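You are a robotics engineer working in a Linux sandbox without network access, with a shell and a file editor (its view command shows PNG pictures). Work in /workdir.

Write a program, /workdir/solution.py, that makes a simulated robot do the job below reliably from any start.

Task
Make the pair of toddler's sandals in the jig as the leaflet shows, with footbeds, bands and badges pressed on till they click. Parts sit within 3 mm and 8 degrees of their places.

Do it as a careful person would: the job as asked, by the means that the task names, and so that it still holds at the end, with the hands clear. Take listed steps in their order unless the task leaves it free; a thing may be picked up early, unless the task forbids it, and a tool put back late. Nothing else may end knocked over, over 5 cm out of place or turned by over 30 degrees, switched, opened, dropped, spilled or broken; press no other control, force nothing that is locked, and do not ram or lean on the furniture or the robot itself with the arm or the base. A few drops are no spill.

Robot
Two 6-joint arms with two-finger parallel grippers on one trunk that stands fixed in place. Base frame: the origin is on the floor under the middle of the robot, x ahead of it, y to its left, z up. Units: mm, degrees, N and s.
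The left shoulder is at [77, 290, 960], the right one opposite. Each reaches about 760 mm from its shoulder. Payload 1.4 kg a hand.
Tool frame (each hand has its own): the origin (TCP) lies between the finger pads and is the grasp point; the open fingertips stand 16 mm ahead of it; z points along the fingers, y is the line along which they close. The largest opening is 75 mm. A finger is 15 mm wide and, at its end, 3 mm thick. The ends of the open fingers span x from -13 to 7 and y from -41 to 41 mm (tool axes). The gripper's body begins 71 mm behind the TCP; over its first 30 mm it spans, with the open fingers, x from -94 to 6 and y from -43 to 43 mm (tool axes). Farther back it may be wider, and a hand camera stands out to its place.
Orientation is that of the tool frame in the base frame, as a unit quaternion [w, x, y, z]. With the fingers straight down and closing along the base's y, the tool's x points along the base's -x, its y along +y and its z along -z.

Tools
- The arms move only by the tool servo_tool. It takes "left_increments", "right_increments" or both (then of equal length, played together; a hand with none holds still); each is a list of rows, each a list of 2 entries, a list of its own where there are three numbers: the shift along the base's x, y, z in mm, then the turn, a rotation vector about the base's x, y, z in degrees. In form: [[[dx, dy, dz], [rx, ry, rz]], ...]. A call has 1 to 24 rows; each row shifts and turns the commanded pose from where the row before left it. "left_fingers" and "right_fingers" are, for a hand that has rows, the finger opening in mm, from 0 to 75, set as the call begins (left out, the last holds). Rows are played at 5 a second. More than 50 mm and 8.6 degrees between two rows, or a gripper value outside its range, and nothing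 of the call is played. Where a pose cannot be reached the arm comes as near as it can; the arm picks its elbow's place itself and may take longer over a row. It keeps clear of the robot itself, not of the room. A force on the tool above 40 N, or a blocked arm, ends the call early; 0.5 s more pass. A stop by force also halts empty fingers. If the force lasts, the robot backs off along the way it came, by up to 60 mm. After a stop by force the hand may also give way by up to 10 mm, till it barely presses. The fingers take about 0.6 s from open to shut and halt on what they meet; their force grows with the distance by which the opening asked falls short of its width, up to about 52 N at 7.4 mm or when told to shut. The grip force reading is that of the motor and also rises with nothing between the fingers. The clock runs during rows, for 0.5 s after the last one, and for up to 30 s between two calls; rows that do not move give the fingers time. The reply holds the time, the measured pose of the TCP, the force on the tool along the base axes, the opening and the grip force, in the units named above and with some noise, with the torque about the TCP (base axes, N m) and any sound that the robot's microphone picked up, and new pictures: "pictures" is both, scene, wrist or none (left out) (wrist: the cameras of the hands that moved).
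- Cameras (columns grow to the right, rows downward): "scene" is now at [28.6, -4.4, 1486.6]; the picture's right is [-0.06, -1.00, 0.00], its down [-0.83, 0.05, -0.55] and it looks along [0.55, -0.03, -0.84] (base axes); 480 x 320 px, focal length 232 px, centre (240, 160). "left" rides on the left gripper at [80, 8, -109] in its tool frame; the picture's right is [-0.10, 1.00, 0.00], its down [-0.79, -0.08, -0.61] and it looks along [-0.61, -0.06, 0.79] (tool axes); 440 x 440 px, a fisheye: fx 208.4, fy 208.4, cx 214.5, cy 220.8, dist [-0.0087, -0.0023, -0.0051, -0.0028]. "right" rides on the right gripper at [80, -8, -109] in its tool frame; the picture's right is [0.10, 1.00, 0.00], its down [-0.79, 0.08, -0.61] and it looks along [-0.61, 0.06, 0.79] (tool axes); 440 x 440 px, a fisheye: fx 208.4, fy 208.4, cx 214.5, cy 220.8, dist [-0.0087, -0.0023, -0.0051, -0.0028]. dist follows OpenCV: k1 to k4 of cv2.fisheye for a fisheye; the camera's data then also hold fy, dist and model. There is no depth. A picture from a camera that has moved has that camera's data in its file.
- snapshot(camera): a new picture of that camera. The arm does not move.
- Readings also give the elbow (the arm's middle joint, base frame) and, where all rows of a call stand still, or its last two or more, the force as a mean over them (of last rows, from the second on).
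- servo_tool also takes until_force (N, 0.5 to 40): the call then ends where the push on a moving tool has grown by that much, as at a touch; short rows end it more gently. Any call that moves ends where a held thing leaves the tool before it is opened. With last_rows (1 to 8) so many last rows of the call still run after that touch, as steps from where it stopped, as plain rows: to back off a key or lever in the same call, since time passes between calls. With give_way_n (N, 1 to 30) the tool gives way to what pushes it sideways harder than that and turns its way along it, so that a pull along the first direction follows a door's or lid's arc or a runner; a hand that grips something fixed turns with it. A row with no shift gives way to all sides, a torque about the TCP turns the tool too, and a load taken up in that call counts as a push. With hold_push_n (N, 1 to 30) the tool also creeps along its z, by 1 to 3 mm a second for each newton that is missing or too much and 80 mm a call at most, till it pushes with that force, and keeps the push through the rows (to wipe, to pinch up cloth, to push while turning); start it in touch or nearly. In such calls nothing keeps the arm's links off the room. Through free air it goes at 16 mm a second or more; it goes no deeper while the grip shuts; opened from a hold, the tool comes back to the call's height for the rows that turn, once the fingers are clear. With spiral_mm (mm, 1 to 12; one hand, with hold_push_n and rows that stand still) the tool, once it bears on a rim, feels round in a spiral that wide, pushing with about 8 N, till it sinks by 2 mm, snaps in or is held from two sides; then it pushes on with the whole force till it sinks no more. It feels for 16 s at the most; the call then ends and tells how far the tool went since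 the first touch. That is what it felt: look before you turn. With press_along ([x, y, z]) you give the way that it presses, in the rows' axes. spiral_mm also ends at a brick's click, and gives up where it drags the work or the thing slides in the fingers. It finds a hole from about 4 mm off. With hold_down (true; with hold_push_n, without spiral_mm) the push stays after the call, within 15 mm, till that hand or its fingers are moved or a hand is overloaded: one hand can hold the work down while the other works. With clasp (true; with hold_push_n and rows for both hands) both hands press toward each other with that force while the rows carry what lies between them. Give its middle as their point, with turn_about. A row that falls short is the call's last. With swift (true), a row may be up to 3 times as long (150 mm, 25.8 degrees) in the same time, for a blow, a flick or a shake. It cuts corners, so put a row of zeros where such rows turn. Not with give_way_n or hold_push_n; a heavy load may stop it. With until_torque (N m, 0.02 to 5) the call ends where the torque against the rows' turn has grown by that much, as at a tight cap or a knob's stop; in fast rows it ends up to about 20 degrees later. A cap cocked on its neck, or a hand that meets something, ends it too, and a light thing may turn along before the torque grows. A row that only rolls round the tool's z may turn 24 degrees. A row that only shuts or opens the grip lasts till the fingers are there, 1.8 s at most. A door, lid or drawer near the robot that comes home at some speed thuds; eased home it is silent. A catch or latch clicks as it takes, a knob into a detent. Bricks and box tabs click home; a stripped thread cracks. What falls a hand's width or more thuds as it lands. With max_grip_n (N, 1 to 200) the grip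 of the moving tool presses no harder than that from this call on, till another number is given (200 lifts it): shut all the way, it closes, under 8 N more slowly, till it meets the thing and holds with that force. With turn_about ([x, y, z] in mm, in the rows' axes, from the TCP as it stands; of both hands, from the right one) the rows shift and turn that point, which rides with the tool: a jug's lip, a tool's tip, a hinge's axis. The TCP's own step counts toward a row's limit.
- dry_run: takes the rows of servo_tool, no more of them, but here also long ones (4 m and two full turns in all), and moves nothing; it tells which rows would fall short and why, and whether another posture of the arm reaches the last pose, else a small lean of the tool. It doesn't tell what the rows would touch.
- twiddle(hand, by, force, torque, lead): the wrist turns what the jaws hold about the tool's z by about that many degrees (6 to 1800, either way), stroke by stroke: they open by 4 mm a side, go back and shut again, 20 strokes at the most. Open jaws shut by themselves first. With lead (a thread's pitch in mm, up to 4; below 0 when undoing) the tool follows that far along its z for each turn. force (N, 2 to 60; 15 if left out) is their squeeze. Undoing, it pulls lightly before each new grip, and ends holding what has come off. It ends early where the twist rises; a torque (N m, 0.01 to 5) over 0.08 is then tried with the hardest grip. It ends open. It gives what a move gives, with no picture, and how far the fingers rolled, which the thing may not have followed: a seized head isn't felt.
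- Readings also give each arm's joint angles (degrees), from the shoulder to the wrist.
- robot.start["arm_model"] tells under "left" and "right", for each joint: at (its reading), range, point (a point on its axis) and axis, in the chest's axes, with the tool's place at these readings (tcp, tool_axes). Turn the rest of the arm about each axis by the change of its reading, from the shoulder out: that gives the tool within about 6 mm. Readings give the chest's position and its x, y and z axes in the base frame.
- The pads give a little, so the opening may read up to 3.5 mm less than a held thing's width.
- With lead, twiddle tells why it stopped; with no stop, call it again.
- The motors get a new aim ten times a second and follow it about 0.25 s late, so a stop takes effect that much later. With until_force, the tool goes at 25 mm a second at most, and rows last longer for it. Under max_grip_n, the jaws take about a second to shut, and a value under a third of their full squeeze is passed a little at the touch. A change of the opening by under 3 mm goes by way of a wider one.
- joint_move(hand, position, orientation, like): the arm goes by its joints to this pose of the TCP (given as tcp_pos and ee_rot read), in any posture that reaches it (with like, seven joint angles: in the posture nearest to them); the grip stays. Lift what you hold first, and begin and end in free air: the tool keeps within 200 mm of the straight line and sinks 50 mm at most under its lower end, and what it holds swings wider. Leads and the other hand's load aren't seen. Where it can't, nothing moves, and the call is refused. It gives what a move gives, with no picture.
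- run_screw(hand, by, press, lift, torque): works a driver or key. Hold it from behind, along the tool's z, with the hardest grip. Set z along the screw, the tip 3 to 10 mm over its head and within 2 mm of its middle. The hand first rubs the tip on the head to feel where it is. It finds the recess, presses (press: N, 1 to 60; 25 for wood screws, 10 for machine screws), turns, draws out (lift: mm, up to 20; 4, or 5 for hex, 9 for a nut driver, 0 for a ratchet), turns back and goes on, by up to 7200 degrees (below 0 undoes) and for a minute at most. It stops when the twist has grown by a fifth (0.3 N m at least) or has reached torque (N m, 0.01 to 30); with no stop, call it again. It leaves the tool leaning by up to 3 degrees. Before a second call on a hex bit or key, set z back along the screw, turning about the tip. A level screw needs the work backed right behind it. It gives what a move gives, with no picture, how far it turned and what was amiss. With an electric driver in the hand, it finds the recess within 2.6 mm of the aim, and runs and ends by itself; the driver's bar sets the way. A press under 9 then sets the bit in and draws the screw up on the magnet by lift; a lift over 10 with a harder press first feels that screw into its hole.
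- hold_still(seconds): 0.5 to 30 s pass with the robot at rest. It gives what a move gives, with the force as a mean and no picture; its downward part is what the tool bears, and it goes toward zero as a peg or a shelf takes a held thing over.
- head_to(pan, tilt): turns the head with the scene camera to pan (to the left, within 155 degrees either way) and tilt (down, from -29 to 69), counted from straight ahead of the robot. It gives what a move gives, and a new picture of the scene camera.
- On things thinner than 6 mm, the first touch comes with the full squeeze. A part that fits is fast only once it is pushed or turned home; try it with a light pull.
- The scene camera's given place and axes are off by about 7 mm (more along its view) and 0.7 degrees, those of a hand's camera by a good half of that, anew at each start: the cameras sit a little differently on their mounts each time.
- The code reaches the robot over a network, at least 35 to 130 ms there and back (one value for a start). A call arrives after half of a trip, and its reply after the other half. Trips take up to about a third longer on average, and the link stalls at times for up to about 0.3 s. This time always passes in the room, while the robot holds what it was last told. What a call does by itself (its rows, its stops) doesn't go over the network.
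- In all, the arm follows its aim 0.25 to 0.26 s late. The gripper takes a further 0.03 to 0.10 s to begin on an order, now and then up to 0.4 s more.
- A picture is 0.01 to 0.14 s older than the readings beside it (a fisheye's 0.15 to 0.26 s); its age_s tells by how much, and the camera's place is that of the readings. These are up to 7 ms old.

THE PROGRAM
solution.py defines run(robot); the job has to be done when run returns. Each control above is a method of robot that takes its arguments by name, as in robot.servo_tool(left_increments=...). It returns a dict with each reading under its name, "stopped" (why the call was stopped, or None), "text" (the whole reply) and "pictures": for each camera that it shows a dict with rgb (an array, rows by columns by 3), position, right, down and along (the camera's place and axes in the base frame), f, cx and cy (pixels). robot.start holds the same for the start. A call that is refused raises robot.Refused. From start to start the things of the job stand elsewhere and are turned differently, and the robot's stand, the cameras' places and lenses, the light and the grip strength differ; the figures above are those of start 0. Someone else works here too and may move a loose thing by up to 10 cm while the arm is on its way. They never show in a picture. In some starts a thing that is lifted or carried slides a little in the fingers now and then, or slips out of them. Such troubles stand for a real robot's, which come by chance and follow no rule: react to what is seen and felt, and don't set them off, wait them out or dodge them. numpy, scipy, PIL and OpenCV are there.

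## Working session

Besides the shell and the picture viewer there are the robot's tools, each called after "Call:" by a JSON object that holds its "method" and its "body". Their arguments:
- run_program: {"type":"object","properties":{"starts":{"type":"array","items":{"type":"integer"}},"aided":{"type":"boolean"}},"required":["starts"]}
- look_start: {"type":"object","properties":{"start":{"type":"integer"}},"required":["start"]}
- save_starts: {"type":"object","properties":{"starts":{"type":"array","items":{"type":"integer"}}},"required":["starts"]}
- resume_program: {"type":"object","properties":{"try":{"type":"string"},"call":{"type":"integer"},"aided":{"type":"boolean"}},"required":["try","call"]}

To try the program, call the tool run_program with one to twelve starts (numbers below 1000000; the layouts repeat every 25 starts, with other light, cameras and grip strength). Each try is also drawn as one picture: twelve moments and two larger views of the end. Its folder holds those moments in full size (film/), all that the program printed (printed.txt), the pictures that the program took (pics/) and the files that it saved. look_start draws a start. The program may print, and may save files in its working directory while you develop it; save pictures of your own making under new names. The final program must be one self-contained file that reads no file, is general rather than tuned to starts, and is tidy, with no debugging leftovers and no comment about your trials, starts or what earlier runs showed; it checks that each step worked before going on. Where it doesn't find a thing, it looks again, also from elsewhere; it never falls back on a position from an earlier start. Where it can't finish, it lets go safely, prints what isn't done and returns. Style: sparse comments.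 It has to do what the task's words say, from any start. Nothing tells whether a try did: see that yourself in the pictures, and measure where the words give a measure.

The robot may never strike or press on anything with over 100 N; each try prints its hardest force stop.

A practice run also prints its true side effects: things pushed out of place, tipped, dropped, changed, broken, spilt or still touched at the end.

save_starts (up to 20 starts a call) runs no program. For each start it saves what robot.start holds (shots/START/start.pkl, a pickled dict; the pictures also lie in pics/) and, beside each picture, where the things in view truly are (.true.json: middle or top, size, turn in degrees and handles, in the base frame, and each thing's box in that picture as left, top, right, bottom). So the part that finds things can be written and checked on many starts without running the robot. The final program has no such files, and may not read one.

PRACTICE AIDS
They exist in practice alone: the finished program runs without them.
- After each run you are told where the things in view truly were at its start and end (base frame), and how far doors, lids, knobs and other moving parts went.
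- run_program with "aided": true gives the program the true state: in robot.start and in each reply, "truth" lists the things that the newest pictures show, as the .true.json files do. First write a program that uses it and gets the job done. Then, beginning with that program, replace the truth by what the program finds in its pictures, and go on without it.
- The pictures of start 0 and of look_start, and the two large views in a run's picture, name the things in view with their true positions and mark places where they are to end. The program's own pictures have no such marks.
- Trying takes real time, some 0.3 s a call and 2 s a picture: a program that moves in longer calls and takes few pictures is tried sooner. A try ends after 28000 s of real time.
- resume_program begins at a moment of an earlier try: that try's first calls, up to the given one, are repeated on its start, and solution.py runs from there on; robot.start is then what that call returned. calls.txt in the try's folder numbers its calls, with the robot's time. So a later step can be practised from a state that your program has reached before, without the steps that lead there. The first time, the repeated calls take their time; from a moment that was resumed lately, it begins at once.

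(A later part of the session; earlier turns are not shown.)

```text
refit right flower badge 0.82 None [-0.19231045  0.06550964 -0.16082786 -0.08795806 -0.17173421  0.03035607]
watch {'jig': 0.97, 'rim': 0.49, 'left footbed': 0.89, 'right footbed': 0.84, 'left low band': 0.97, 'right low band': 0.76, 'left high band': 0.93, 'right high band': 1.0} [ 0.25350892 -0.29645862 -0.10543733 -0.12992507 -0.17282904  0.00527829]
refit right flower badge 0.81 None [-0.18910868  0.06565296 -0.1588494  -0.0879747  -0.17104995  0.03047223]
watch {'jig': 0.96, 'rim': 0.64, 'left footbed': 0.75, 'right footbed': 0.76, 'left low band': 0.85, 'right low band': 0.79, 'left high band': 0.96, 'right high band': 0.99} [ 0.44175704 -0.64369445  0.28655069 -0.17113026 -0.13648588 -0.03266483]
   near 0 [-8.15122460e-03  4.21924495e-01  8.70633886e+00  3.73408534e-02
  1.16732650e-01  1.75109497e-01]
   miss [-0.11690335  0.03385561  0.00336213 -0.11342397  0.15419953  0.09296329] 0.04 [-2.6 -0.9  0.5] 1 0.79
watch {'jig': 1.0, 'rim': 0.6, 'left footbed': 0.85, 'right footbed': 0.8, 'left low band': 0.78, 'right low band': 0.76, 'left high band': None, 'right high band': 0.97} [ 0.15713541 -0.76682086 -0.52372008 -0.1504784   0.00415019 -0.00166425]
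refit right flower badge 0.76 None [ 0.00382748 -0.21008829 -0.13406049  0.00196624 -0.01253497  0.01002644]
inspect right flower badge 0.76 0.27 [-0.0026348  -0.23020237 -0.14151959  0.00403762 -0.01323873  0.00853038]
Both sandals are made.

start 264: the program ran to its end; ended at 846 s after 469 calls; force stops 0; side effects: none; picture: runs/035_start264/film.png
truly, at the start (base frame, mm): left sandal sole middle [505.0, 72.0, 752.0], turned 109.0 degrees; heel cushion middle [454.0, 385.0, 748.0], turned 173.0 degrees; squeaker middle [600.0, 164.0, 748.0], turned 16.0 degrees; light module middle [264.0, 7.0, 748.0], turned -155.0 degrees; right sandal sole middle [493.0, -298.0, 752.0], turned 95.0 degrees; heel cushion middle [344.0, -415.0, 748.0], turned 113.0 degrees; squeaker middle [236.0, -294.0, 748.0], turned 115.0 degrees; light module middle [357.0, -300.0, 748.0], turned -87.0 degrees; left sandal footbed middle [432.0, 235.0, 747.0], turned -73.0 degrees; orange low sandal band middle [297.0, 163.0, 763.0], turned -71.0 degrees; teal high sandal band middle [273.0, 268.0, 769.0], turned -108.0 degrees; yellow star badge middle [265.0, -131.0, 759.0], turned -90.0 degrees; right sandal footbed middle [522.0, -412.0, 747.0], turned -89.0 degrees; teal low sandal band middle [258.0, -446.0, 763.0], turned 47.0 degrees; orange high sandal band middle [487.0, -524.0, 769.0], turned 74.0 degrees; purple flower badge middle [265.0, -70.0, 759.0], turned -90.0 degrees
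truly, at the end (base frame, mm): left sandal sole middle [442.0, -39.0, 764.0], turned -90.0 degrees; right sandal sole middle [442.0, -161.0, 764.0], turned -90.0 degrees; left sandal footbed middle [442.0, -39.0, 777.0], turned -89.0 degrees; orange low sandal band middle [476.0, -39.0, 796.0], turned -89.0 degrees; teal high sandal band middle [432.0, -39.0, 802.0], turned -89.0 degrees; yellow star badge middle [432.0, -40.0, 832.0], turned -90.0 degrees; right sandal footbed middle [442.0, -161.0, 777.0], turned -90.0 degrees; teal low sandal band middle [476.0, -161.0, 796.0], turned 90.0 degrees; orange high sandal band middle [432.0, -161.0, 802.0], turned 90.0 degrees; purple flower badge middle [432.0, -161.0, 832.0], turned -91.0 degrees; sealer handle middle [280.0, -650.0, 751.0], turned -90.0 degrees; timer module middle [277.0, -750.0, 757.0], turned -90.0 degrees; clamp strip middle [440.0, -627.0, 753.0], turned 0.0 degrees; clamp strip middle [440.0, -675.0, 753.0], turned 0.0 degrees; glass cloth cover middle [440.0, -745.0, 749.0], turned 0.0 degrees
igh band': 0.96, 'right high band': 0.99} [ 0.12038386  1.21456197  0.5217349  -0.06007445  0.07842656 -0.00296902]
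pressed left star badge [36.47483707 44.61207012 68.73759716 54.90685002 90.30489431 -3.13330778] [ 0.5 -0.4  2.3] 1
watch {'jig': 1.0, 'rim': None, 'left footbed': 0.97, 'right footbed': 0.97, 'left low band': 0.79, 'right low band': 0.78, 'left high band': 0.98, 'right high band': 0.98} [ 0.03308279  0.54087428  0.29106502 -0.16748358  0.02216604 -0.0469675 ]
refit left star badge 0.97 None [ 1.20698971e-01  5.30315846e-02  6.38970421e-02 -7.02036393e-05
 -4.61113708e-03  6.85809912e-02]
inspect left star badge 0.97 0.16 [ 0.12658007  0.05788918  0.06518149 -0.00025668 -0.00399917  0.06884415]
plan right flower badge right 12 22.0 5 False
confirm right flower badge 0.86 [273.07759757 -64.36298338 758.49460596] tint (np.float64(1.0), np.float32(0.9186868))
touch 1.76
confirm right flower badge 0.77 [273.21923414 -64.8114705  758.48146056] tint (np.float64(1.0), np.float32(0.9188324))
grip 20.4 22.0 [ 0.49603947 -0.12223459  0.79869973 -0.22803849  0.18146283 -0.31951186]
refit right flower badge 0.79 None [ 0.23507747 -0.0057298   0.19931263  0.00867303 -0.26657568  0.02170632]
watch {'jig': 0.97, 'rim': 0.59, 'left footbed': 0.87, 'right footbed': 0.76, 'left low band': 0.97, 'right low band': 0.8, 'left high band': 0.95, 'right high band': 1.0} [ 0.66576045 -0.23451687  0.20132546 -0.03996247  0.08760981  0.03490572]
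refit right flower badge 0.71 None [ 0.23117723 -0.00612792  0.19679494  0.00869635 -0.26719768  0.02136363]
watch {'jig': 0.97, 'rim': 0.67, 'left footbed': 0.85, 'right footbed': 0.83, 'left low band': 0.86, 'right low band': 0.85, 'left high band': 0.97, 'right high band': 0.99} [ 0.76524137 -0.50028707  0.35951304 -0.07412941  0.10384643 -0.0031523 ]
   near 0 [-0.08855642  0.52429713  8.36100569  0.22353061  0.19578931 -0.1298914 ]
   miss [-0.32504038 -0.06904173  1.09351366 -0.41320302  0.08505857  0.04011047] 1.17 [-3.1 -1.9  1.6] 1 2.08
watch {'jig': 0.99, 'rim': 0.62, 'left footbed': 0.85, 'right footbed': 0.85, 'left low band': 0.86, 'right low band': 0.79, 'left high band': None, 'right high band': 1.0} [ 0.19792073 -0.85378024 -0.35935577 -0.0974195   0.22414806  0.02829351]
refit right flower badge 0.74 None [ 0.07542191 -0.04333394 -0.01793275  0.02017385 -0.01236731 -0.10729805]
inspect right flower badge 0.74 0.11 [ 0.07708447 -0.04866067 -0.02056822  0.02091998 -0.01227894 -0.10781467]
Both sandals are made.

start 265: the program ran to its end; ended at 756 s after 425 calls; force stops 0; side effects: none; picture: runs/035_start265/film.png
truly, at the start (base frame, mm): left sandal sole middle [362.0, 263.0, 752.0], turned -175.0 degrees; heel cushion middle [516.0, 386.0, 748.0], turned 33.0 degrees; light module middle [536.0, 183.0, 748.0], turned -16.0 degrees; right sandal sole middle [444.0, -251.0, 752.0], turned -86.0 degrees; heel cushion middle [408.0, -473.0, 748.0], turned -129.0 degrees; squeaker middle [323.0, -178.0, 748.0], turned -162.0 degrees; light module middle [588.0, -244.0, 748.0], turned -117.0 degrees; left sandal footbed middle [523.0, 265.0, 747.0], turned -91.0 degrees; orange low sandal band middle [458.0, 100.0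, 763.0], turned -37.0 degrees; teal high sandal band middle [273.0, 137.0, 769.0], turned -70.0 degrees; yellow star badge middle [315.0, -81.0, 759.0], turned -90.0 degrees; right sandal footbed middle [511.0, -353.0, 747.0], turned -90.0 degrees; teal low sandal band middle [302.0, -351.0, 763.0], turned 76.0 degrees; orange high sandal band middle [584.0, -455.0, 769.0], turned 18.0 degrees; purple flower badge middle [315.0, -20.0, 759.0], turned -90.0 degrees
truly, at the end (base frame, mm): left sandal sole middle [492.0, 12.0, 764.0], turned -90.0 degrees; right sandal sole middle [492.0, -113.0, 764.0], turned -90.0 degrees; left sandal footbed middle [492.0, 12.0, 777.0], turned -90.0 degrees; orange low sandal band middle [526.0, 12.0, 796.0], turned -90.0 degrees; teal high sandal band middle [482.0, 11.0, 802.0], turned -90.0 degrees; yellow star badge middle [482.0, 10.0, 832.0], turned -89.0 degrees; right sandal footbed middle [492.0, -113.0, 777.0], turned -89.0 degrees; teal low sandal band middle [527.0, -112.0, 796.0], turned 91.0 degrees; orange high sandal band middle [483.0, -113.0, 802.0], turned 91.0 degrees; purple flower badge middle [483.0, -113.0, 832.0], turned -89.0 degrees; sealer handle middle [330.0, -600.0, 751.0], turned -90.0 degrees; timer module middle [327.0, -700.0, 757.0], turned -90.0 degrees; clamp strip middle [490.0, -577.0, 753.0], turned 0.0 degrees; clamp strip middle [490.0, -625.0, 753.0], turned 0.0 degrees; glass cloth cover middle [490.0, -695.0, 749.0], turned 0.0 degrees
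0.03655505 -0.33934274 -0.1856369 ]
   near 0 [ 0.20083121 -0.65492971  8.93279796 -0.20715589  0.05487324  0.1015098 ]
   miss [ 0.50784972 -0.58181423 -0.19406962 -0.15979533 -0.0327257   0.12620022] -0.16 [-3.7 -2.3  1.1] 1 0.64
watch {'jig': 0.94, 'rim': 0.96, 'left footbed': 0.83, 'right footbed': 0.89, 'left low band': 0.81, 'right low band': 0.84, 'left high band': 0.86, 'right high band': 0.98} [-0.00370601 -0.58965759 -0.66777957  0.06061948 -0.30895195 -0.19215139]
refit left star badge 0.93 None [ 0.02683602 -0.04144706  0.01697086  0.01522682 -0.00691987  0.04037419]
inspect left star badge 0.93 0.06 [ 0.02754665 -0.0421052   0.01800506  0.01575589 -0.00697256  0.04168153]
plan right flower badge right 12 22.0 5 False
confirm right flower badge 0.82 [319.24796794  -2.01432257 758.49469145] tint (np.float64(1.0), np.float32(0.91875833))
touch 1.6
confirm right flower badge 0.75 [319.64777648  -2.55472493 758.49971992] tint (np.float64(1.0), np.float32(0.9120699))
grip 20.7 22.0 [ 0.46246695  0.06627459  1.73708432  0.22858217 -0.06333499  0.24169391]
refit right flower badge 0.79 None [ 0.28224106  0.00077875  0.20954276 -0.00261812 -0.14874711  0.12531838]
watch {'jig': 0.96, 'rim': 0.56, 'left footbed': 0.82, 'right footbed': 0.87, 'left low band': 0.98, 'right low band': 0.75, 'left high band': 0.95, 'right high band': 0.95} [-0.18688107  0.16899324 -0.49805936 -0.03927538 -0.33811151 -0.05808789]
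refit right flower badge 0.77 None [ 0.28893954  0.00190627  0.21359289 -0.00267616 -0.14781227  0.12606004]
watch {'jig': 0.97, 'rim': 0.61, 'left footbed': 0.76, 'right footbed': 0.79, 'left low band': 0.86, 'right low band': 0.78, 'left high band': 0.9, 'right high band': 0.98} [-0.31129086 -0.00747827 -0.56001062 -0.08496737 -0.23599863 -0.0986954 ]
   near 0 [-6.06953640e-01  1.49669408e-01  9.64385207e+00 -2.85312006e-01
  4.14345350e-01 -2.13712513e-03]
   miss [-0.20181756  0.21895996  0.0348994  -0.21262079  0.3120413   0.12873458] 0.11 [-1.1 -0.9  0.8] 1 0.13
watch {'jig': 0.96, 'rim': 0.6, 'left footbed': 0.81, 'right footbed': 0.78, 'left low band': 0.89, 'right low band': 0.76, 'left high band': 0.93, 'right high band': 0.98} [-0.94160622  0.68193115 -1.27320961 -0.1208289  -0.16657947 -0.05283225]
refit right flower badge 0.75 None [-0.0877372  -0.21248982 -0.14235683  0.00991096 -0.01175371  0.00106842]
inspect right flower badge 0.75 0.3 [-0.10472541 -0.23759553 -0.14988628  0.01235197 -0.0133779  -0.00148003]
Both sandals are made.

start 266: the program ran to its end; ended at 807 s after 445 calls; force stops 0; side effects: none; picture: runs/035_start266/film.png
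truly, at the start (base frame, mm): left sandal sole middle [231.0, 72.0, 752.0], turned 179.0 degrees; heel cushion middle [257.0, 284.0, 748.0], turned -3.0 degrees; squeaker middle [305.0, 33.0, 748.0], turned -76.0 degrees; light module middle [637.0, 185.0, 748.0], turned 121.0 degrees; right sandal sole middle [458.0, -286.0, 752.0], turned -88.0 degrees; heel cushion middle [554.0, -534.0, 748.0], turned -64.0 degrees; squeaker middle [329.0, -426.0, 748.0], turned -21.0 degrees; light module middle [312.0, -259.0, 748.0], turned 4.0 degrees; left sandal footbed middle [502.0, 197.0, 747.0], turned -98.0 degrees; orange low sandal band middle [524.0, 83.0, 763.0], turned 41.0 degrees; teal high sandal band middle [291.0, 218.0, 769.0], turned 8.0 degrees; yellow star badge middle [265.0, -131.0, 759.0], turned -90.0 degrees; right sandal footbed middle [493.0, -443.0, 747.0], turned -87.0 degrees; teal low sandal band middle [357.0, -534.0, 763.0], turned -79.0 degrees; orange high sandal band middle [254.0, -234.0, 769.0], turned 66.0 degrees; purple flower badge middle [265.0, -70.0, 759.0], turned -90.0 degrees
truly, at the end (base frame, mm): left sandal sole middle [442.0, -39.0, 764.0], turned -90.0 degrees; right sandal sole middle [442.0, -162.0, 764.0], turned -90.0 degrees; left sandal footbed middle [442.0, -39.0, 777.0], turned -89.0 degrees; orange low sandal band middle [476.0, -38.0, 796.0], turned 91.0 degrees; teal high sandal band middle [432.0, -39.0, 802.0], turned 91.0 degrees; yellow star badge middle [432.0, -40.0, 832.0], turned -85.0 degrees; right sandal footbed middle [442.0, -162.0, 777.0], turned -90.0 degrees; teal low sandal band middle [477.0, -162.0, 796.0], turned -90.0 degrees; orange high sandal band middle [433.0, -162.0,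 802.0], turned 90.0 degrees; purple flower badge middle [433.0, -162.0, 832.0], turned -88.0 degrees; sealer handle middle [280.0, -650.0, 751.0], turned -90.0 degrees; clamp strip middle [440.0, -627.0, 753.0], turned 0.0 degrees; timer module middle [277.0, -750.0, 757.0], turned -90.0 degrees; clamp strip middle [440.0, -675.0, 753.0], turned 0.0 degrees; glass cloth cover middle [440.0, -745.0, 749.0], turned 0.0 degrees
0.39049715 -0.17451341  0.13725334  0.06192916 -0.00163028]
   near 0 [-0.77568272 -0.32797706  7.18872285  0.04101697  0.33719716  0.13060498]
   miss [-0.66872657  0.18302031 -0.17392442  0.08259755  0.18114925  0.16644645] -0.14 [ 2.9 -2.9  0.7] 1 0.3
watch {'jig': 0.98, 'rim': None, 'left footbed': 0.82, 'right footbed': 0.86, 'left low band': 0.78, 'right low band': 0.88, 'left high band': 0.86, 'right high band': 0.9} [ 0.57390212  0.72446407 -0.40196072  0.19755265  0.08627816 -0.03639658]
refit left star badge 0.87 None [ 0.09585029  0.15447847 -0.02387163 -0.03563385  0.01981191  0.43114929]
inspect left star badge 0.87 0.29 [ 0.10132145  0.1707651  -0.02896016 -0.03719788  0.02098492  0.43389854]
plan right flower badge right 12 22.0 5 False
confirm right flower badge 0.86 [260.07058775 -80.15205307 758.48916958] tint (np.float64(1.0), np.float32(0.9110835))
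touch 2.11
confirm right flower badge 0.83 [260.30555865 -81.17686494 758.4740727 ] tint (np.float64(1.0), np.float32(0.8999194))
grip 20.8 22.0 [ 0.47036386 -1.26525755  1.07373949 -0.09203775  0.05108557 -0.18390201]
refit right flower badge 0.78 None [-0.39425316  0.04934365 -0.26801199  0.0063844  -0.12389063  0.06407096]
watch {'jig': 0.98, 'rim': np.float64(0.0), 'left footbed': 0.89, 'right footbed': 0.89, 'left low band': 0.97, 'right low band': 0.68, 'left high band': 0.79, 'right high band': 0.94} [ 0.13657139 -0.04413811 -0.47880374 -0.16854395 -0.09394363 -0.12467425]
refit right flower badge 0.7 None [-0.38805854  0.04902124 -0.26377316  0.00644373 -0.12270698  0.06393095]
watch {'jig': 0.97, 'rim': 0.61, 'left footbed': 0.76, 'right footbed': 0.9, 'left low band': 0.83, 'right low band': 0.7, 'left high band': 0.81, 'right high band': 0.9} [ 0.27454466 -0.16603447 -0.32139046 -0.1549403  -0.0205177  -0.04506092]
   near 0 [0.18122283 0.37829774 7.8656983  0.05509166 0.21288337 0.25116874]
   miss [-0.31781429  0.26877347 -0.03091548 -0.04304103  0.40847212  0.2108604 ] 0.04 [-0.1 -0.3  1.9] 1 0.09
watch {'jig': 0.96, 'rim': 0.54, 'left footbed': 0.87, 'right footbed': 0.86, 'left low band': 0.89, 'right low band': 0.67, 'left high band': None, 'right high band': 1.0} [-0.2504718  -0.66424357 -0.9212771  -0.1265521  -0.00569784  0.00560525]
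refit right flower badge 0.68 None [-0.12361605 -0.26036604 -0.17740993  0.02063407 -0.01549372  0.0314442 ]
inspect right flower badge 0.68 0.39 [-0.14787523 -0.29231913 -0.1896769   0.02290503 -0.01882569  0.02790116]
Both sandals are made.

start 267: the program ran to its end; ended at 838 s after 469 calls; force stops 0; side effects: none; picture: runs/035_start267/film.png
truly, at the start (base frame, mm): left sandal sole middle [459.0, 198.0, 752.0], turned 94.0 degrees; heel cushion middle [311.0, 355.0, 748.0], turned -1.0 degrees; squeaker middle [308.0, 450.0, 748.0], turned 80.0 degrees; light module middle [583.0, 452.0, 748.0], turned 88.0 degrees; right sandal sole middle [465.0, -201.0, 752.0], turned 83.0 degrees; heel cushion middle [469.0, -444.0, 748.0], turned 145.0 degrees; squeaker middle [307.0, -364.0, 748.0], turned 129.0 degrees; light module middle [602.0, -328.0, 748.0], turned 70.0 degrees; left sandal footbed middle [512.0, 324.0, 747.0], turned -105.0 degrees; orange low sandal band middle [288.0, 130.0, 763.0], turned -118.0 degrees; teal high sandal band middle [247.0, 263.0, 769.0], turned -84.0 degrees; yellow star badge middle [265.0, -31.0, 759.0], turned -90.0 degrees; right sandal footbed middle [450.0, -311.0, 747.0], turned -92.0 degrees; teal low sandal band middle [366.0, -457.0, 763.0], turned -96.0 degrees; orange high sandal band middle [657.0, -417.0, 769.0], turned 55.0 degrees; purple flower badge middle [265.0, 30.0, 759.0], turned -90.0 degrees
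truly, at the end (base frame, mm): left sandal sole middle [441.0, 62.0, 764.0], turned -90.0 degrees; right sandal sole middle [442.0, -61.0, 764.0], turned -90.0 degrees; left sandal footbed middle [441.0, 62.0, 777.0], turned -89.0 degrees; orange low sandal band middle [475.0, 62.0, 796.0], turned -89.0 degrees; teal high sandal band middle [431.0, 62.0, 802.0], turned -89.0 degrees; yellow star badge middle [431.0, 61.0, 832.0], turned -91.0 degrees; right sandal footbed middle [442.0, -61.0, 777.0], turned -90.0 degrees; teal low sandal band middle [476.0, -61.0, 796.0], turned -90.0 degrees; orange high sandal band middle [432.0, -61.0, 802.0], turned 91.0 degrees; purple flower badge middle [432.0, -61.0, 832.0], turned -89.0 degrees; sealer handle middle [280.0, -550.0, 751.0], turned -90.0 degrees; timer module middle [277.0, -650.0, 757.0], turned -90.0 degrees; clamp strip middle [440.0, -527.0, 753.0], turned 0.0 degrees; clamp strip middle [440.0, -575.0, 753.0], turned 0.0 degrees; glass cloth cover middle [440.0, -645.0, 749.0], turned 0.0 degrees
315 -0.00233077]
   near 0 [-1.74095137e-01 -1.32355202e-01  8.10620373e+00 -7.00730014e-03
 -1.45857463e-03 -2.33998621e-01]
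   miss [-0.66636268 -0.61497776  0.3334576   0.08532077 -0.08201586 -0.14678897] 0.36 [ 1.1 -0.3  0.8] 1 1.27
watch {'jig': 0.91, 'rim': None, 'left footbed': 0.86, 'right footbed': 0.93, 'left low band': 0.97, 'right low band': 0.91, 'left high band': 1.0, 'right high band': 0.91} [ 0.75661459  0.95094222 -0.63531892  0.04221767  0.20773298  0.0401355 ]
refit left star badge 0.92 None [-0.00411375  0.4997877  -0.21580383 -0.03466848 -0.01702474 -0.13860726]
inspect left star badge 0.92 0.62 [-2.19314129e-04  5.38930950e-01 -2.27663811e-01 -3.69280876e-02
 -1.72037799e-02 -1.39263542e-01]
plan right flower badge right 12 22.0 5 False
confirm right flower badge 0.84 [263.00685543  23.22787751 758.49188798] tint (np.float64(1.0), np.float32(0.9112051))
touch 2.48
confirm right flower badge 0.84 [263.39919173  22.46981233 758.47319211] tint (np.float64(1.0), np.float32(0.88896036))
grip 20.6 22.0 [ 1.15864976  0.60369044  0.60140274 -0.150332   -0.25370515  0.02694029]
refit right flower badge 0.82 None [-0.17265867 -0.06948225 -0.07003051  0.0255234  -0.20718283  0.15278973]
watch {'jig': 0.96, 'rim': 0.53, 'left footbed': 0.93, 'right footbed': 0.91, 'left low band': 1.0, 'right low band': 0.69, 'left high band': 0.83, 'right high band': 0.95} [ 0.51737263 -0.07176754  0.05289442 -0.11962504  0.05946112 -0.0316462 ]
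refit right flower badge 0.81 None [-0.17481232 -0.07126364 -0.07075574  0.0258512  -0.20725775  0.1516016 ]
watch {'jig': 0.97, 'rim': 0.63, 'left footbed': 0.82, 'right footbed': 0.88, 'left low band': 0.95, 'right low band': 0.68, 'left high band': 0.77, 'right high band': 0.93} [ 0.67136564  0.02480133  0.12190086 -0.14672977  0.14310097 -0.05269153]
   near 0 [-0.11613337 -0.13848774  8.20638336 -0.21226657  0.35639937  0.07856172]
   miss [ 0.12303177  0.35743909 -0.45945555 -0.01524853  0.48007753  0.16272775] -0.37 [0.3 1.  2.7] 1 0.38
watch {'jig': 0.97, 'rim': 0.6, 'left footbed': 0.86, 'right footbed': 0.9, 'left low band': 0.95, 'right low band': 0.7, 'left high band': None, 'right high band': 0.93} [ 0.34699304 -0.88564178 -0.70853113 -0.20405394  0.0862583  -0.09267747]
refit right flower badge 0.8 None [-0.02988806 -0.4323069  -0.24068424  0.00128199 -0.00725301 -0.13456086]
inspect right flower badge 0.8 0.56 [-0.04448672 -0.47049683 -0.25255085  0.00509583 -0.00914483 -0.13819643]
Both sandals are made.

start 268: the program ran to its end; ended at 849 s after 488 calls; force stops 0; side effects: none; picture: runs/035_start268/film.png
truly, at the start (base frame, mm): left sandal sole middle [467.0, 67.0, 752.0], turned 100.0 degrees; heel cushion middle [658.0, 145.0, 748.0], turned -65.0 degrees; squeaker middle [332.0, 111.0, 748.0], turned 70.0 degrees; light module middle [633.0, 342.0, 748.0], turned -71.0 degrees; right sandal sole middle [481.0, -310.0, 752.0], turned 92.0 degrees; heel cushion middle [466.0, -430.0, 748.0], turned 0.0 degrees; squeaker middle [350.0, -447.0, 748.0], turned 83.0 degrees; light module middle [318.0, -366.0, 748.0], turned 29.0 degrees; left sandal footbed middle [470.0, 249.0, 747.0], turned -75.0 degrees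; orange low sandal band middle [347.0, 381.0, 763.0], turned -177.0 degrees; teal high sandal band middle [295.0, 260.0, 769.0], turned 99.0 degrees; yellow star badge middle [265.0, -131.0, 759.0], turned -90.0 degrees; right sandal footbed middle [646.0, -444.0, 747.0], turned 76.0 degrees; teal low sandal band middle [289.0, -230.0, 763.0], turned 58.0 degrees; orange high sandal band middle [237.0, -350.0, 769.0], turned -12.0 degrees; purple flower badge middle [265.0, -70.0, 759.0], turned -90.0 degrees
truly, at the end (base frame, mm): left sandal sole middle [441.0, -38.0, 764.0], turned -90.0 degrees; right sandal sole middle [442.0, -161.0, 764.0], turned -90.0 degrees; left sandal footbed middle [441.0, -38.0, 777.0], turned -90.0 degrees; orange low sandal band middle [476.0, -37.0, 796.0], turned 90.0 degrees; teal high sandal band middle [432.0, -38.0, 802.0], turned 90.0 degrees; right sandal footbed middle [442.0, -161.0, 777.0], turned -90.0 degrees; teal low sandal band middle [476.0, -161.0, 796.0], turned 90.0 degrees; orange high sandal band middle [432.0, -161.0, 802.0], turned -90.0 degrees; purple flower badge middle [432.0, -161.0, 832.0], turned -89.0 degrees; sealer handle middle [280.0, -650.0, 751.0], turned -90.0 degrees; timer module middle [277.0, -750.0, 757.0], turned -90.0 degrees; clamp strip middle [440.0, -627.0, 753.0], turned 0.0 degrees; clamp strip middle [440.0, -675.0, 753.0], turned 0.0 degrees; glass cloth cover middle [440.0, -745.0, 749.0], turned 0.0 degrees
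299  -0.78264062  0.44526103 -0.04484697  0.03298232 -0.12894144]
   near 0 [ 0.46046074  0.14398979 10.23890756  0.13822459  0.06700615  0.13743755]
   miss [ 0.08630573 -0.42652681  1.23057846  0.09952203 -0.09895513  0.1825149 ] 1.26 [-3.2 -2.4 -0.9] 1 2.0
watch {'jig': 0.94, 'rim': 0.79, 'left footbed': 0.89, 'right footbed': 1.0, 'left low band': 0.76, 'right low band': 0.74, 'left high band': 0.81, 'right high band': 1.0} [ 0.34131432 -0.80166781 -0.10632576  0.0174966   0.09293752 -0.1500695 ]
refit left star badge 0.97 None [ 0.00781634  0.03913065  0.05020409  0.01433936 -0.03098748  0.22267176]
inspect left star badge 0.97 0.1 [ 0.0019737   0.0416809   0.05277131  0.01450946 -0.03209249  0.22451376]
plan right flower badge right 12 22.0 5 False
confirm right flower badge 0.9 [277.12443776 -73.26017155 758.48820891] tint (np.float64(1.0), np.float32(0.91633606))
touch 2.19
confirm right flower badge 0.8 [277.52734192 -73.91999181 758.47767151] tint (np.float64(1.0), np.float32(0.9030292))
grip 20.6 22.0 [ 0.70676176  0.6116001   0.73177635 -0.12954568  0.02132266 -0.03302334]
refit right flower badge 0.83 None [-0.11163171  0.12718775 -0.0980467  -0.04962216 -0.28306152  0.00682837]
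watch {'jig': 0.98, 'rim': 0.56, 'left footbed': 0.84, 'right footbed': 0.8, 'left low band': 1.0, 'right low band': 0.72, 'left high band': 0.95, 'right high band': 0.94} [ 0.04642903 -0.46020054 -0.48498378 -0.18408102  0.09496645 -0.01281632]
refit right flower badge 0.74 None [-0.1108853   0.12544751 -0.09661453 -0.0493796  -0.28252381  0.00548201]
watch {'jig': 0.97, 'rim': 0.67, 'left footbed': 0.77, 'right footbed': 0.79, 'left low band': 0.98, 'right low band': 0.72, 'left high band': 1.0, 'right high band': 0.98} [-0.0153798  -0.12382286 -0.30317586 -0.18052734  0.04806302 -0.00610153]
   near 0 [ 0.15592224  0.30523006  9.7123798  -0.0908015   0.14540834  0.05701722]
   miss [-0.17894119 -0.17791798 -0.45885846 -0.14808267  0.23116572  0.2355882 ] -0.41 [-2.5 -1.6  0.9] 1 0.23
watch {'jig': 0.97, 'rim': 0.61, 'left footbed': 0.84, 'right footbed': 0.79, 'left low band': 0.99, 'right low band': 0.73, 'left high band': 0.87, 'right high band': 0.96} [-0.32756783 -0.76532328 -0.83152995 -0.20117812  0.11201492  0.0027346 ]
refit right flower badge 0.74 None [-0.04575091 -0.15127256 -0.11728255  0.01203886 -0.00469611 -0.03923325]
inspect right flower badge 0.74 0.22 [-0.05369533 -0.16689687 -0.12568111  0.01364952 -0.00562987 -0.04061739]
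Both sandals are made.

start 271: the program ran to its end; ended at 899 s after 490 calls; force stops 0; side effects: none; picture: runs/035_start271/film.png
truly, at the start (base frame, mm): left sandal sole middle [521.0, 233.0, 752.0], turned -92.0 degrees; heel cushion middle [585.0, 383.0, 748.0], turned -151.0 degrees; squeaker middle [590.0, 430.0, 748.0], turned 5.0 degrees; light module middle [358.0, 312.0, 748.0], turned 113.0 degrees; right sandal sole middle [514.0, -124.0, 752.0], turned 67.0 degrees; heel cushion middle [554.0, -436.0, 748.0], turned 78.0 degrees; squeaker middle [298.0, -87.0, 748.0], turned -119.0 degrees; light module middle [309.0, -241.0, 748.0], turned 54.0 degrees; left sandal footbed middle [474.0, 394.0, 747.0], turned -163.0 degrees; orange low sandal band middle [332.0, 143.0, 763.0], turned 66.0 degrees; teal high sandal band middle [313.0, 478.0, 769.0], turned 160.0 degrees; yellow star badge middle [315.0, 19.0, 759.0], turned -90.0 degrees; right sandal footbed middle [507.0, -280.0, 747.0], turned -88.0 degrees; teal low sandal band middle [346.0, -318.0, 763.0], turned 27.0 degrees; purple flower badge middle [315.0, 80.0, 759.0], turned -90.0 degrees
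truly, at the end (base frame, mm): left sandal sole middle [492.0, 111.0, 764.0], turned -90.0 degrees; right sandal sole middle [491.0, -12.0, 764.0], turned -90.0 degrees; left sandal footbed middle [492.0, 111.0, 777.0], turned -89.0 degrees; orange low sandal band middle [526.0, 112.0, 796.0], turned 91.0 degrees; teal high sandal band middle [482.0, 111.0, 802.0], turned 90.0 degrees; yellow star badge middle [482.0, 110.0, 832.0], turned -90.0 degrees; right sandal footbed middle [491.0, -12.0, 777.0], turned -90.0 degrees; teal low sandal band middle [526.0, -12.0, 796.0], turned 90.0 degrees; orange high sandal band middle [482.0, -12.0, 802.0], turned 90.0 degrees; purple flower badge middle [482.0, -12.0, 832.0], turned -90.0 degrees; sealer handle middle [330.0, -500.0, 751.0], turned -90.0 degrees; timer module middle [327.0, -600.0, 757.0], turned -90.0 degrees; clamp strip middle [490.0, -525.0, 753.0], turned 0.0 degrees; clamp strip middle [490.0, -477.0, 753.0], turned 0.0 degrees; glass cloth cover middle [490.0, -595.0, 749.0], turned 0.0 degrees; spare sealer arm middle [300.0, -862.0, 776.0], turned -90.0 degrees
08841643]
   near 0 [-2.58481708e-01  6.13795574e-03  9.46096523e+00  5.75106593e-02
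  1.03583874e-01 -2.14756276e-01]
   miss [ 0.26198784  0.62026379  0.18980045  0.16366907  0.05020804 -0.33374684] 0.22 [-1.4 -0.1  0.3] 1 0.56
watch {'jig': 0.94, 'rim': None, 'left footbed': 0.79, 'right footbed': 0.88, 'left low band': 0.73, 'right low band': 0.85, 'left high band': 0.9, 'right high band': 0.97} [-0.4717016   0.94489181 -1.1332753   0.21030508  0.19932994  0.05125503]
refit left star badge 0.87 None [ 0.28079562  0.23220414  0.02775211 -0.01370712 -0.00429918 -0.1101993 ]
inspect left star badge 0.87 0.41 [ 0.30369093  0.24494828  0.0246136  -0.01446891 -0.0012192  -0.11373843]
plan right flower badge right 20 22.0 5 False
confirm right flower badge 0.82 [307.3020006   76.16255545 758.49354613] tint (np.float64(1.0), np.float32(0.91555583))
touch 2.31
confirm right flower badge 0.72 [307.6787139   75.26304132 758.47515264] tint (np.float64(1.0), np.float32(0.92705995))
grip 20.5 22.0 [-0.62598845 -0.05246785  0.82155167 -0.49555603  0.05070848  0.15525652]
refit right flower badge 0.75 None [-0.0876886   0.1978207  -0.09757388 -0.20683121 -0.27750071  0.01243142]
watch {'jig': 0.67, 'rim': 0.67, 'left footbed': 0.93, 'right footbed': 0.76, 'left low band': 1.0, 'right low band': 0.82, 'left high band': 0.81, 'right high band': 0.96} [ 0.88734991 -0.31059636  0.19726668 -0.00748427 -0.08702374 -0.09890817]
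refit right flower badge 0.76 None [-0.08744257  0.19755199 -0.0973177  -0.20682155 -0.27729932  0.012264  ]
watch {'jig': 0.72, 'rim': 0.69, 'left footbed': 0.88, 'right footbed': 0.7, 'left low band': 0.96, 'right low band': 0.86, 'left high band': 0.92, 'right high band': 0.92} [ 0.82952796 -0.44601633  0.27919812  0.00758632 -0.04583459 -0.12887795]
   near 0 [-8.50707961e-02  7.10757005e-01  8.38619924e+00 -7.85011599e-02
  2.28045471e-01  4.59414454e-03]
   miss [ 0.5361817   0.63490633  0.44577285 -0.22530375  0.0230065  -0.02549952] 0.49 [-3.9 -2.9 -0.4] 1 1.08
watch {'jig': 0.81, 'rim': 0.67, 'left footbed': 0.82, 'right footbed': 0.78, 'left low band': 0.77, 'right low band': 0.86, 'left high band': 0.96, 'right high band': 0.96} [ 0.4710606  -1.24650757 -0.99648954  0.04793014 -0.13411723 -0.10040621]
refit right flower badge 0.85 None [ 0.1108215  -0.53336763 -0.31337082  0.02363602 -0.0064557  -0.02526317]
inspect right flower badge 0.85 0.69 [ 0.10540956 -0.58184527 -0.33206581  0.02690912 -0.00728449 -0.02632785]
Both sandals are made.

start 273: the program ran to its end; ended at 766 s after 420 calls; force stops 0; side effects: none; picture: runs/035_start273/film.png
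truly, at the start (base frame, mm): left sandal sole middle [490.0, 135.0, 752.0], turned -95.0 degrees; heel cushion middle [565.0, 418.0, 748.0], turned -164.0 degrees; squeaker middle [358.0, 262.0, 748.0], turned 48.0 degrees; light module middle [436.0, 302.0, 748.0], turned 69.0 degrees; right sandal sole middle [506.0, -249.0, 752.0], turned -85.0 degrees; heel cushion middle [308.0, -319.0, 748.0], turned -45.0 degrees; squeaker middle [478.0, -433.0, 748.0], turned 151.0 degrees; light module middle [552.0, -476.0, 748.0], turned 124.0 degrees; left sandal footbed middle [573.0, 289.0, 747.0], turned 98.0 degrees; orange low sandal band middle [333.0, 121.0, 763.0], turned -30.0 degrees; teal high sandal band middle [291.0, 283.0, 769.0], turned 66.0 degrees; yellow star badge middle [315.0, -81.0, 759.0], turned -90.0 degrees; right sandal footbed middle [510.0, -363.0, 747.0], turned -88.0 degrees; teal low sandal band middle [333.0, -246.0, 763.0], turned -74.0 degrees; orange high sandal band middle [369.0, -405.0, 769.0], turned -138.0 degrees; purple flower badge middle [315.0, -20.0, 759.0], turned -90.0 degrees
truly, at the end (base frame, mm): left sandal sole middle [491.0, 12.0, 764.0], turned -90.0 degrees; right sandal sole middle [492.0, -112.0, 764.0], turned -90.0 degrees; left sandal footbed middle [491.0, 12.0, 777.0], turned -89.0 degrees; orange low sandal band middle [526.0, 12.0, 796.0], turned 91.0 degrees; teal high sandal band middle [482.0, 12.0, 802.0], turned 91.0 degrees; yellow star badge middle [482.0, 11.0, 832.0], turned -89.0 degrees; right sandal footbed middle [492.0, -112.0, 777.0], turned -90.0 degrees; teal low sandal band middle [526.0, -112.0, 796.0], turned -90.0 degrees; orange high sandal band middle [482.0, -111.0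, 802.0], turned -89.0 degrees; purple flower badge middle [482.0, -111.0, 832.0], turned -89.0 degrees; sealer handle middle [330.0, -600.0, 751.0], turned -90.0 degrees; timer module middle [327.0, -700.0, 757.0], turned -90.0 degrees; clamp strip middle [490.0, -577.0, 753.0], turned 0.0 degrees; clamp strip middle [490.0, -625.0, 753.0], turned 0.0 degrees; glass cloth cover middle [490.0, -695.0, 749.0], turned 0.0 degrees
45871  -0.04735173 -0.09722487 -0.10327128 -0.04340568  0.16625632]
   near 0 [-0.50913979  0.45409134  8.40664287  0.12693244  0.11219112 -0.09663706]
   miss [-0.06934819  0.0401533  -0.23000061 -0.11746122 -0.16550299 -0.15809071] -0.19 [-0.2  1.2  1.1] 1 1.54
watch {'jig': 0.66, 'rim': None, 'left footbed': 0.75, 'right footbed': 0.81, 'left low band': 0.86, 'right low band': 0.85, 'left high band': 0.87, 'right high band': 0.55} [ 0.02887093  0.00287779 -0.64304467 -0.08626996 -0.04594068  0.15170803]
refit left star badge 0.89 None [ 0.04811354  0.06176097  0.01755593 -0.01267892 -0.00378424  0.04709742]
inspect left star badge 0.89 0.1 [ 0.05049361  0.06633216  0.01668813 -0.01304672 -0.00368851  0.04672476]
plan right flower badge right 12 22.0 5 False
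confirm right flower badge 0.77 [325.39280231 -12.00682524 758.49209971] tint (np.float64(1.0), np.float32(0.9097147))
touch 1.99
confirm right flower badge 0.72 [325.58737403 -11.97695817 758.46799253] tint (np.float64(1.0), np.float32(0.89999783))
grip 20.8 22.0 [ 0.26212599 -0.35101175  0.90552815  0.09661249 -0.21116859  0.11573728]
refit right flower badge 0.92 None [ 0.28877224 -0.14735874  0.22752471  0.02531263 -0.24608752 -0.0916737 ]
watch {'jig': 0.98, 'rim': 1.0, 'left footbed': 0.9, 'right footbed': 0.82, 'left low band': 0.97, 'right low band': 0.8, 'left high band': 0.83, 'right high band': 0.99} [-1.26650371 -0.67385709 -1.45206317 -0.08667034  0.07745554 -0.01389736]
refit right flower badge 0.94 None [ 0.28884221 -0.14862473  0.22806481  0.02544614 -0.24639864 -0.09271089]
watch {'jig': 0.98, 'rim': 1.0, 'left footbed': 0.9, 'right footbed': 0.85, 'left low band': 0.96, 'right low band': 0.68, 'left high band': 0.8, 'right high band': 0.99} [-1.23047839 -0.6258865  -1.10944966 -0.04213227  0.06506339 -0.0434735 ]
   near 0 [ 0.42694519  0.09847208  9.26973078 -0.05423788  0.05472874  0.21275707]
   miss [ 0.30843622  0.11251985 -0.28305664 -0.03715593  0.05196776  0.12680076] -0.27 [-1.   0.1  0.6] 1 0.62
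watch {'jig': 0.99, 'rim': 1.0, 'left footbed': 0.9, 'right footbed': 0.91, 'left low band': 0.95, 'right low band': 0.79, 'left high band': 0.85, 'right high band': 1.0} [-2.32408927 -0.8171143  -2.09409148 -0.03878351  0.18177566  0.03122125]
refit right flower badge 0.9 None [ 0.19600079 -0.18040067  0.07081713  0.00591948 -0.01634707  0.01212233]
inspect right flower badge 0.9 0.29 [ 0.20289524 -0.19030074  0.07118972  0.00723443 -0.01573731  0.01342274]
Both sandals are made.
```

```bash
cd /workdir && cp core.py core_035.py && rm -rf src_035 && cp -r src src_035; grep -v "^watch\|^refit\|^ *near\|^ *miss" runs/035_start251/printed.txt | cut -c1-220 | sed -n 1,90p
```

```text
survey left star badge 1.13 [318.69776258 223.36937975 751.        ] -3.0
survey left sole 0.96 [513.91357894 429.17201549 740.        ] -169.0
survey left heel cushion 0.95 [450.74311028 565.51303828 740.        ] 0.0
survey left footbed 0.95 [610.93501861 555.43703449 740.        ] 2.0
survey right footbed 0.95 [417.28721634 -85.43529069 740.        ] -15.0
survey right light module 0.92 [362.50397975  35.69102522 739.7       ] 2.0
survey right heel cushion 0.92 [ 391.65855646 -221.4140623   740.        ] 0.0
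survey left light module 0.91 [684.62114018 679.96062554 739.7       ] 23.0
survey right flower badge 0.91 [319.6337582  284.17572677 751.        ] 0.0
survey right low band 0.91 [327.85590941 118.55330307 740.        ] 39.0
survey left high band 0.91 [299.15054767 394.74887531 740.        ] 35.0
survey right sole 0.9 [513.50522136  42.25709413 740.        ] 0.0
survey left low band 0.87 [323.1816246  567.95045612 740.        ] 61.0
survey right squeaker 0.84 [590.55204206 117.54832852 740.        ] 0.0
survey left squeaker 0.84 [643.97581919 396.5049566  740.        ] 0.0
survey right high band 0.76 [652.48219571 -58.08932405 740.        ] 35.0
plan left sole left 12 64.5 5 (array([422.10172772, 465.70710543, 740.        ]), -60, 0)
confirm left sole 1.0 [519.84570102 429.31361614 748.90097488] tint (np.float64(1.0), np.float32(0.831974))
confirm left sole 1.0 [519.54229898 429.31911328 748.87576798] tint (np.float64(1.0), np.float32(0.7647681))
grip 65.5 64.5 [-0.47047436 -0.64716766  1.2974948  -0.2375837   0.28690663 -0.16765805]
plan left sole left 12 64.5 5 False
confirm left sole 1.0 [419.16694892 474.03590853 748.92424724] tint (np.float64(1.0), np.float32(0.7528699))
confirm left sole 0.98 [419.22556142 474.04543999 748.91475968] tint (np.float64(0.9370629370629371), np.float32(0.60614604))
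grip 64.8 64.5 [ 0.37488277  0.25505716 -0.48016068  0.20597362  0.33734131  0.13457849]
inspect left sole 1.0 0.58 [0.30437879 0.1896865  0.26861912 0.00348185 0.11852122 0.1164012 ]
plan right sole left 12 64.5 5 False
confirm right sole 0.98 [504.08662997  44.23445412 748.94384917] tint (np.float64(1.0), np.float32(0.65429837))
confirm right sole 0.98 [504.02353891  44.24168752 748.93651708] tint (np.float64(0.9370629370629371), np.float32(0.54065114))
grip 64.8 64.5 [-1.71611407  0.34951695  0.5756981   0.20957607 -0.00965275  0.20173342]
the left arm did not get to its goal: stopped in row 9 (left hand): the held thing left the tool; the commanded pose is now the measured one
the right sole slipped out
hunt right sole 4 False 0.91 0.9 [500.19111684  87.16934913 748.        ] -4.5 [499.94342621  86.65196902 748.8918705 ] [ 0.00572309 -0.0159444   0.9998565 ]
hunt right sole 4 True 0.9 0.9 [500.22717088  87.15212714 749.        ] -4.5 [500.22717088  87.15212714 749.        ] [0. 0. 1.]
confirm right sole 1.0 [499.49829865  87.6172798  748.92057502] tint (np.float64(1.0), np.float32(0.6763128))
drag right sole left [-34.14480404 -24.45674462   0.        ] [481.48849461  81.98171832 739.91707729] 6.86 [30.17732875 45.04101157 88.78157677 32.21075729 90.68144288  5.1549625 ]
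confirm right sole 1.0 [498.70052699  87.91353643 748.74082   ] tint (np.float64(0.8811188811188811), np.float32(0.71379155))
the left arm met something
confirm right sole 1.0 [498.82455606  87.83132902 748.68938997] tint (np.float64(1.0), np.float32(0.6606351))
drag right sole right [-34.14342887 -24.45866442   0.        ] [480.83500527  82.18561774 739.70084065] 6.86 [47.36387159 60.73629562 60.13943143 35.16902367 91.42532523 -1.81496978]
confirm right sole 1.0 [498.75856536  87.81353329 748.61828939] tint (np.float64(0.993006993006993), np.float32(0.8107806))
the right arm met something
confirm right sole 1.0 [498.85305787  87.8383756  748.57502457] tint (np.float64(1.0), np.float32(0.69570345))
drag right sole left [-34.13738924 -24.46709332   0.        ] [480.86355883  82.18924968 739.58546266] 6.87 [ 30.42016917  34.17809781 110.25992676   7.40538998  91.38873576
   5.3891551 ]
confirm right sole 1.0 [498.87987058  87.80270949 748.56835512] tint (np.float64(0.9300699300699301), np.float32(0.67570806))
dragged [3.5 0.7 5. ] 753.44
hunt right sole 4 False 0.91 0.92 [470.47557606  70.47862862 748.91782404] -1.5 [470.37362688  69.65476189 748.78713159] [0.00651649 0.01008018 0.99992796]
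hunt right sole 4 True 0.91 0.91 [469.48929803  70.3698798  749.        ] -1.5 [469.48929803  70.3698798  749.        ] [0. 0. 1.]
plan right sole left 12 64.5 5 False
confirm right sole 0.98 [469.01783368  70.03561683 748.93477676] tint (np.float64(1.0), np.float32(0.6546916))
confirm right sole 0.98 [468.99516962  70.00710871 748.91924589] tint (np.float64(0.9370629370629371), np.float32(0.53403175))
grip 64.4 64.5 [ 0.62108815  0.25972723  0.7718384  -0.02459202 -0.03549183  0.03419912]
inspect right sole 1.0 0.28 [-0.20889785  0.13678912  0.07121975 -0.03055762  0.04611384  0.01985255]
confirm left light module 0.76 [677.88792602 676.44074293 747.67765751] tint (np.float64(1.0), np.float32(0.9443054))
drag left light module left [-90.38304011 -47.27479307   0.        ] [598.13963229 634.72633268 739.67765754] 27.62 [-38.17558551  79.22069081  51.38214953 -15.16243374  82.5514729
  87.15730314]
confirm left light module 0.76 [685.02430245 679.09424662 747.63099479] tint (np.float64(1.0), np.float32(0.92778105))
the left arm met something
confirm left light module 0.8 [685.38350921 680.56187881 747.61919482] tint (np.float64(1.0), np.float32(0.96269))
drag left light module left [-91.37792223 -45.32190782   0.        ] [604.76031822 640.56385751 739.6191949 ] 26.41 [-29.45323864  81.6177801   41.36283618  -1.55858651  89.05618008
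 -88.87684726]
confirm left light module 0.84 [688.37020362 683.80365765 747.57741747] tint (np.float64(1.0), np.float32(0.83824193))
dragged [ 2.7  1.6 -2.4] 753.64
hunt left light module 4 False 0.75 0.74 [684.00963833 680.64326886 750.24146644] 25.0 [682.20831569 679.51376029 752.47003522] [0.12343405 0.03333572 0.9917927 ]
hunt left light module 4 True 0.76 0.72 [687.45463105 682.75515184 747.7       ] 28.0 [683.61022318 680.37888675 750.8       ] [9.06307787e-01 4.22618262e-01 6.12323400e-17]
confirm left light module 0.79 [686.71938313 682.06029053 746.57691298] tint (np.float64(1.0), np.float32(0.96585786))
the left light module is out of reach
confirm left light module 0.84 [687.30151413 682.76951709 746.64851784] tint (np.float64(1.0), np.float32(0.93935287))
the left light module is out of reach
confirm left light module 0.91 [687.77208831 682.83941943 746.58057163] tint (np.float64(1.0), np.float32(0.9680681))
the left light module is out of reach
confirm left light module 0.9 [687.98034791 682.84312745 746.70527693] tint (np.float64(1.0), np.float32(0.9718175))
the left light module is out of reach
confirm left light module 0.96 [687.95538707 682.84319148 746.72984208] tint (np.float64(1.0), np.float32(0.93593085))
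the left light module is out of reach
confirm left light module 0.89 [687.85127973 682.71822126 746.73931321] tint (np.float64(1.0), np.float32(0.9266121))
the left light module is out of reach
confirm left light module 0.9 [687.90194265 682.73040651 746.7837212 ] tint (np.float64(1.0), np.float32(0.94259834))
the left light module is out of reach
no camera gets a view of that place
no camera gets a view of that place
no camera gets a view of that place
no camera gets a view of that place
no camera gets a view of that place
no camera gets a view of that place
no camera gets a view of that place
no camera gets a view of that place
no camera gets a view of that place
no camera gets a view of that place
no camera gets a view of that place
```

```bash
cd /workdir && for s in 257 261 262 263 264 265 266 267 268 271 273; do echo == $s; grep "^the \|^that \|^no \|^there \|^drag \|STUCK\|^gone" runs/035_start$s/printed.txt | cut -c1-110; done; grep "^plan" runs/035_start257/printed.txt | cut -c1-150
```

```text
== 257
drag left sole left [  63.2183213  -115.87684778    0.        ] [238.04628423  37.99191769 740.01395242] 52.88
drag left sole right [ 0.61175714 41.99554444  0.        ] [251.09172086  72.40733367 739.96127796] 89.24 [ 60
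the left light module is not home
the left arm did not get to its goal: stopped in row 10 (left hand): the held thing left the tool; the command
the left high band slipped out
the left star badge is not where it was
the left star badge is not where it was
== 261
the fingers met something beside the right light module
the left low band has been moved
the left low band is not where it was
the left low band is not where it was
the left low band is not where it was
the left low band has been moved
the left low band is not where it was
the left low band has been moved
the left low band is not where it was
the left low band is not where it was
the left low band is not where it was
the left low band has been moved
the left low band is not where it was
the left low band is not where it was
the left low band is not where it was
the left low band has been moved
the left low band is not where it was
the left low band is not where it was
that is the right high band
== 262
the right heel cushion has been moved
== 263
the left squeaker has been moved
== 264
the right arm did not get to its goal: stopped in row 17 (right hand): the held thing left the tool; the comma
the right heel cushion slipped out
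== 265
the left sole has been moved
the right high band is not where it was
== 266
drag left sole right [ 86.27478113 -54.41196689   0.        ] [284.77853023   3.35479505 740.03534664] -54.86 
the left sole is not where it was
gone left squeaker
the right heel cushion has been moved
the right heel cushion has been moved
== 267
the left squeaker has been moved
the left footbed slipped out
== 268
the fingers met something beside the right high band
the fingers met something beside the right high band
the fingers met something beside the right high band
the fingers met something beside the right high band
the fingers met something beside the right high band
the fingers met something beside the right high band
== 271
the left light module has been moved
the left low band is not where it was
the left low band is not where it was
that is the right high band
== 273
plan left sole right 12 64.5 5 False
plan right sole right 12 64.5 5 (array([ 459.40534117, -325.06798573,  740.        ]), -80, 0)
plan right sole right 12 64.5 5 False
plan left light module left 12 21.6 5 False
plan left squeaker left 12 15.5 5 False
plan left heel cushion left 12 25.4 5 False
plan right light module right 12 29.6 5 False
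plan right squeaker right 20 15.5 5 False
plan right heel cushion right 12 25.4 5 False
plan left footbed left 12 64.5 5 (array([393.53285606, 145.98812283, 740.        ]), 60, 0)
plan left footbed left 12 64.5 5 False
plan right footbed right 12 64.5 5 False
plan left low band right 20 69 5 False
plan right low band right 12 69 5 False
plan left high band left 12 28 5 (array([390.73274581, 100.33514515, 740.        ]), 100, 0)
plan left high band left 4 60 5 False
plan right high band right -24 60 2.5 (array([ 437.35856806, -278.90888276,  740.        ]), 160, 0)
plan right high band right 12 60 5 False
plan left star badge right 45 20.92 5 False
plan left star badge right 45 20.92 5 False
plan left star badge left -5 20.92 5 False
plan right flower badge right -14 22.0 5 False
```

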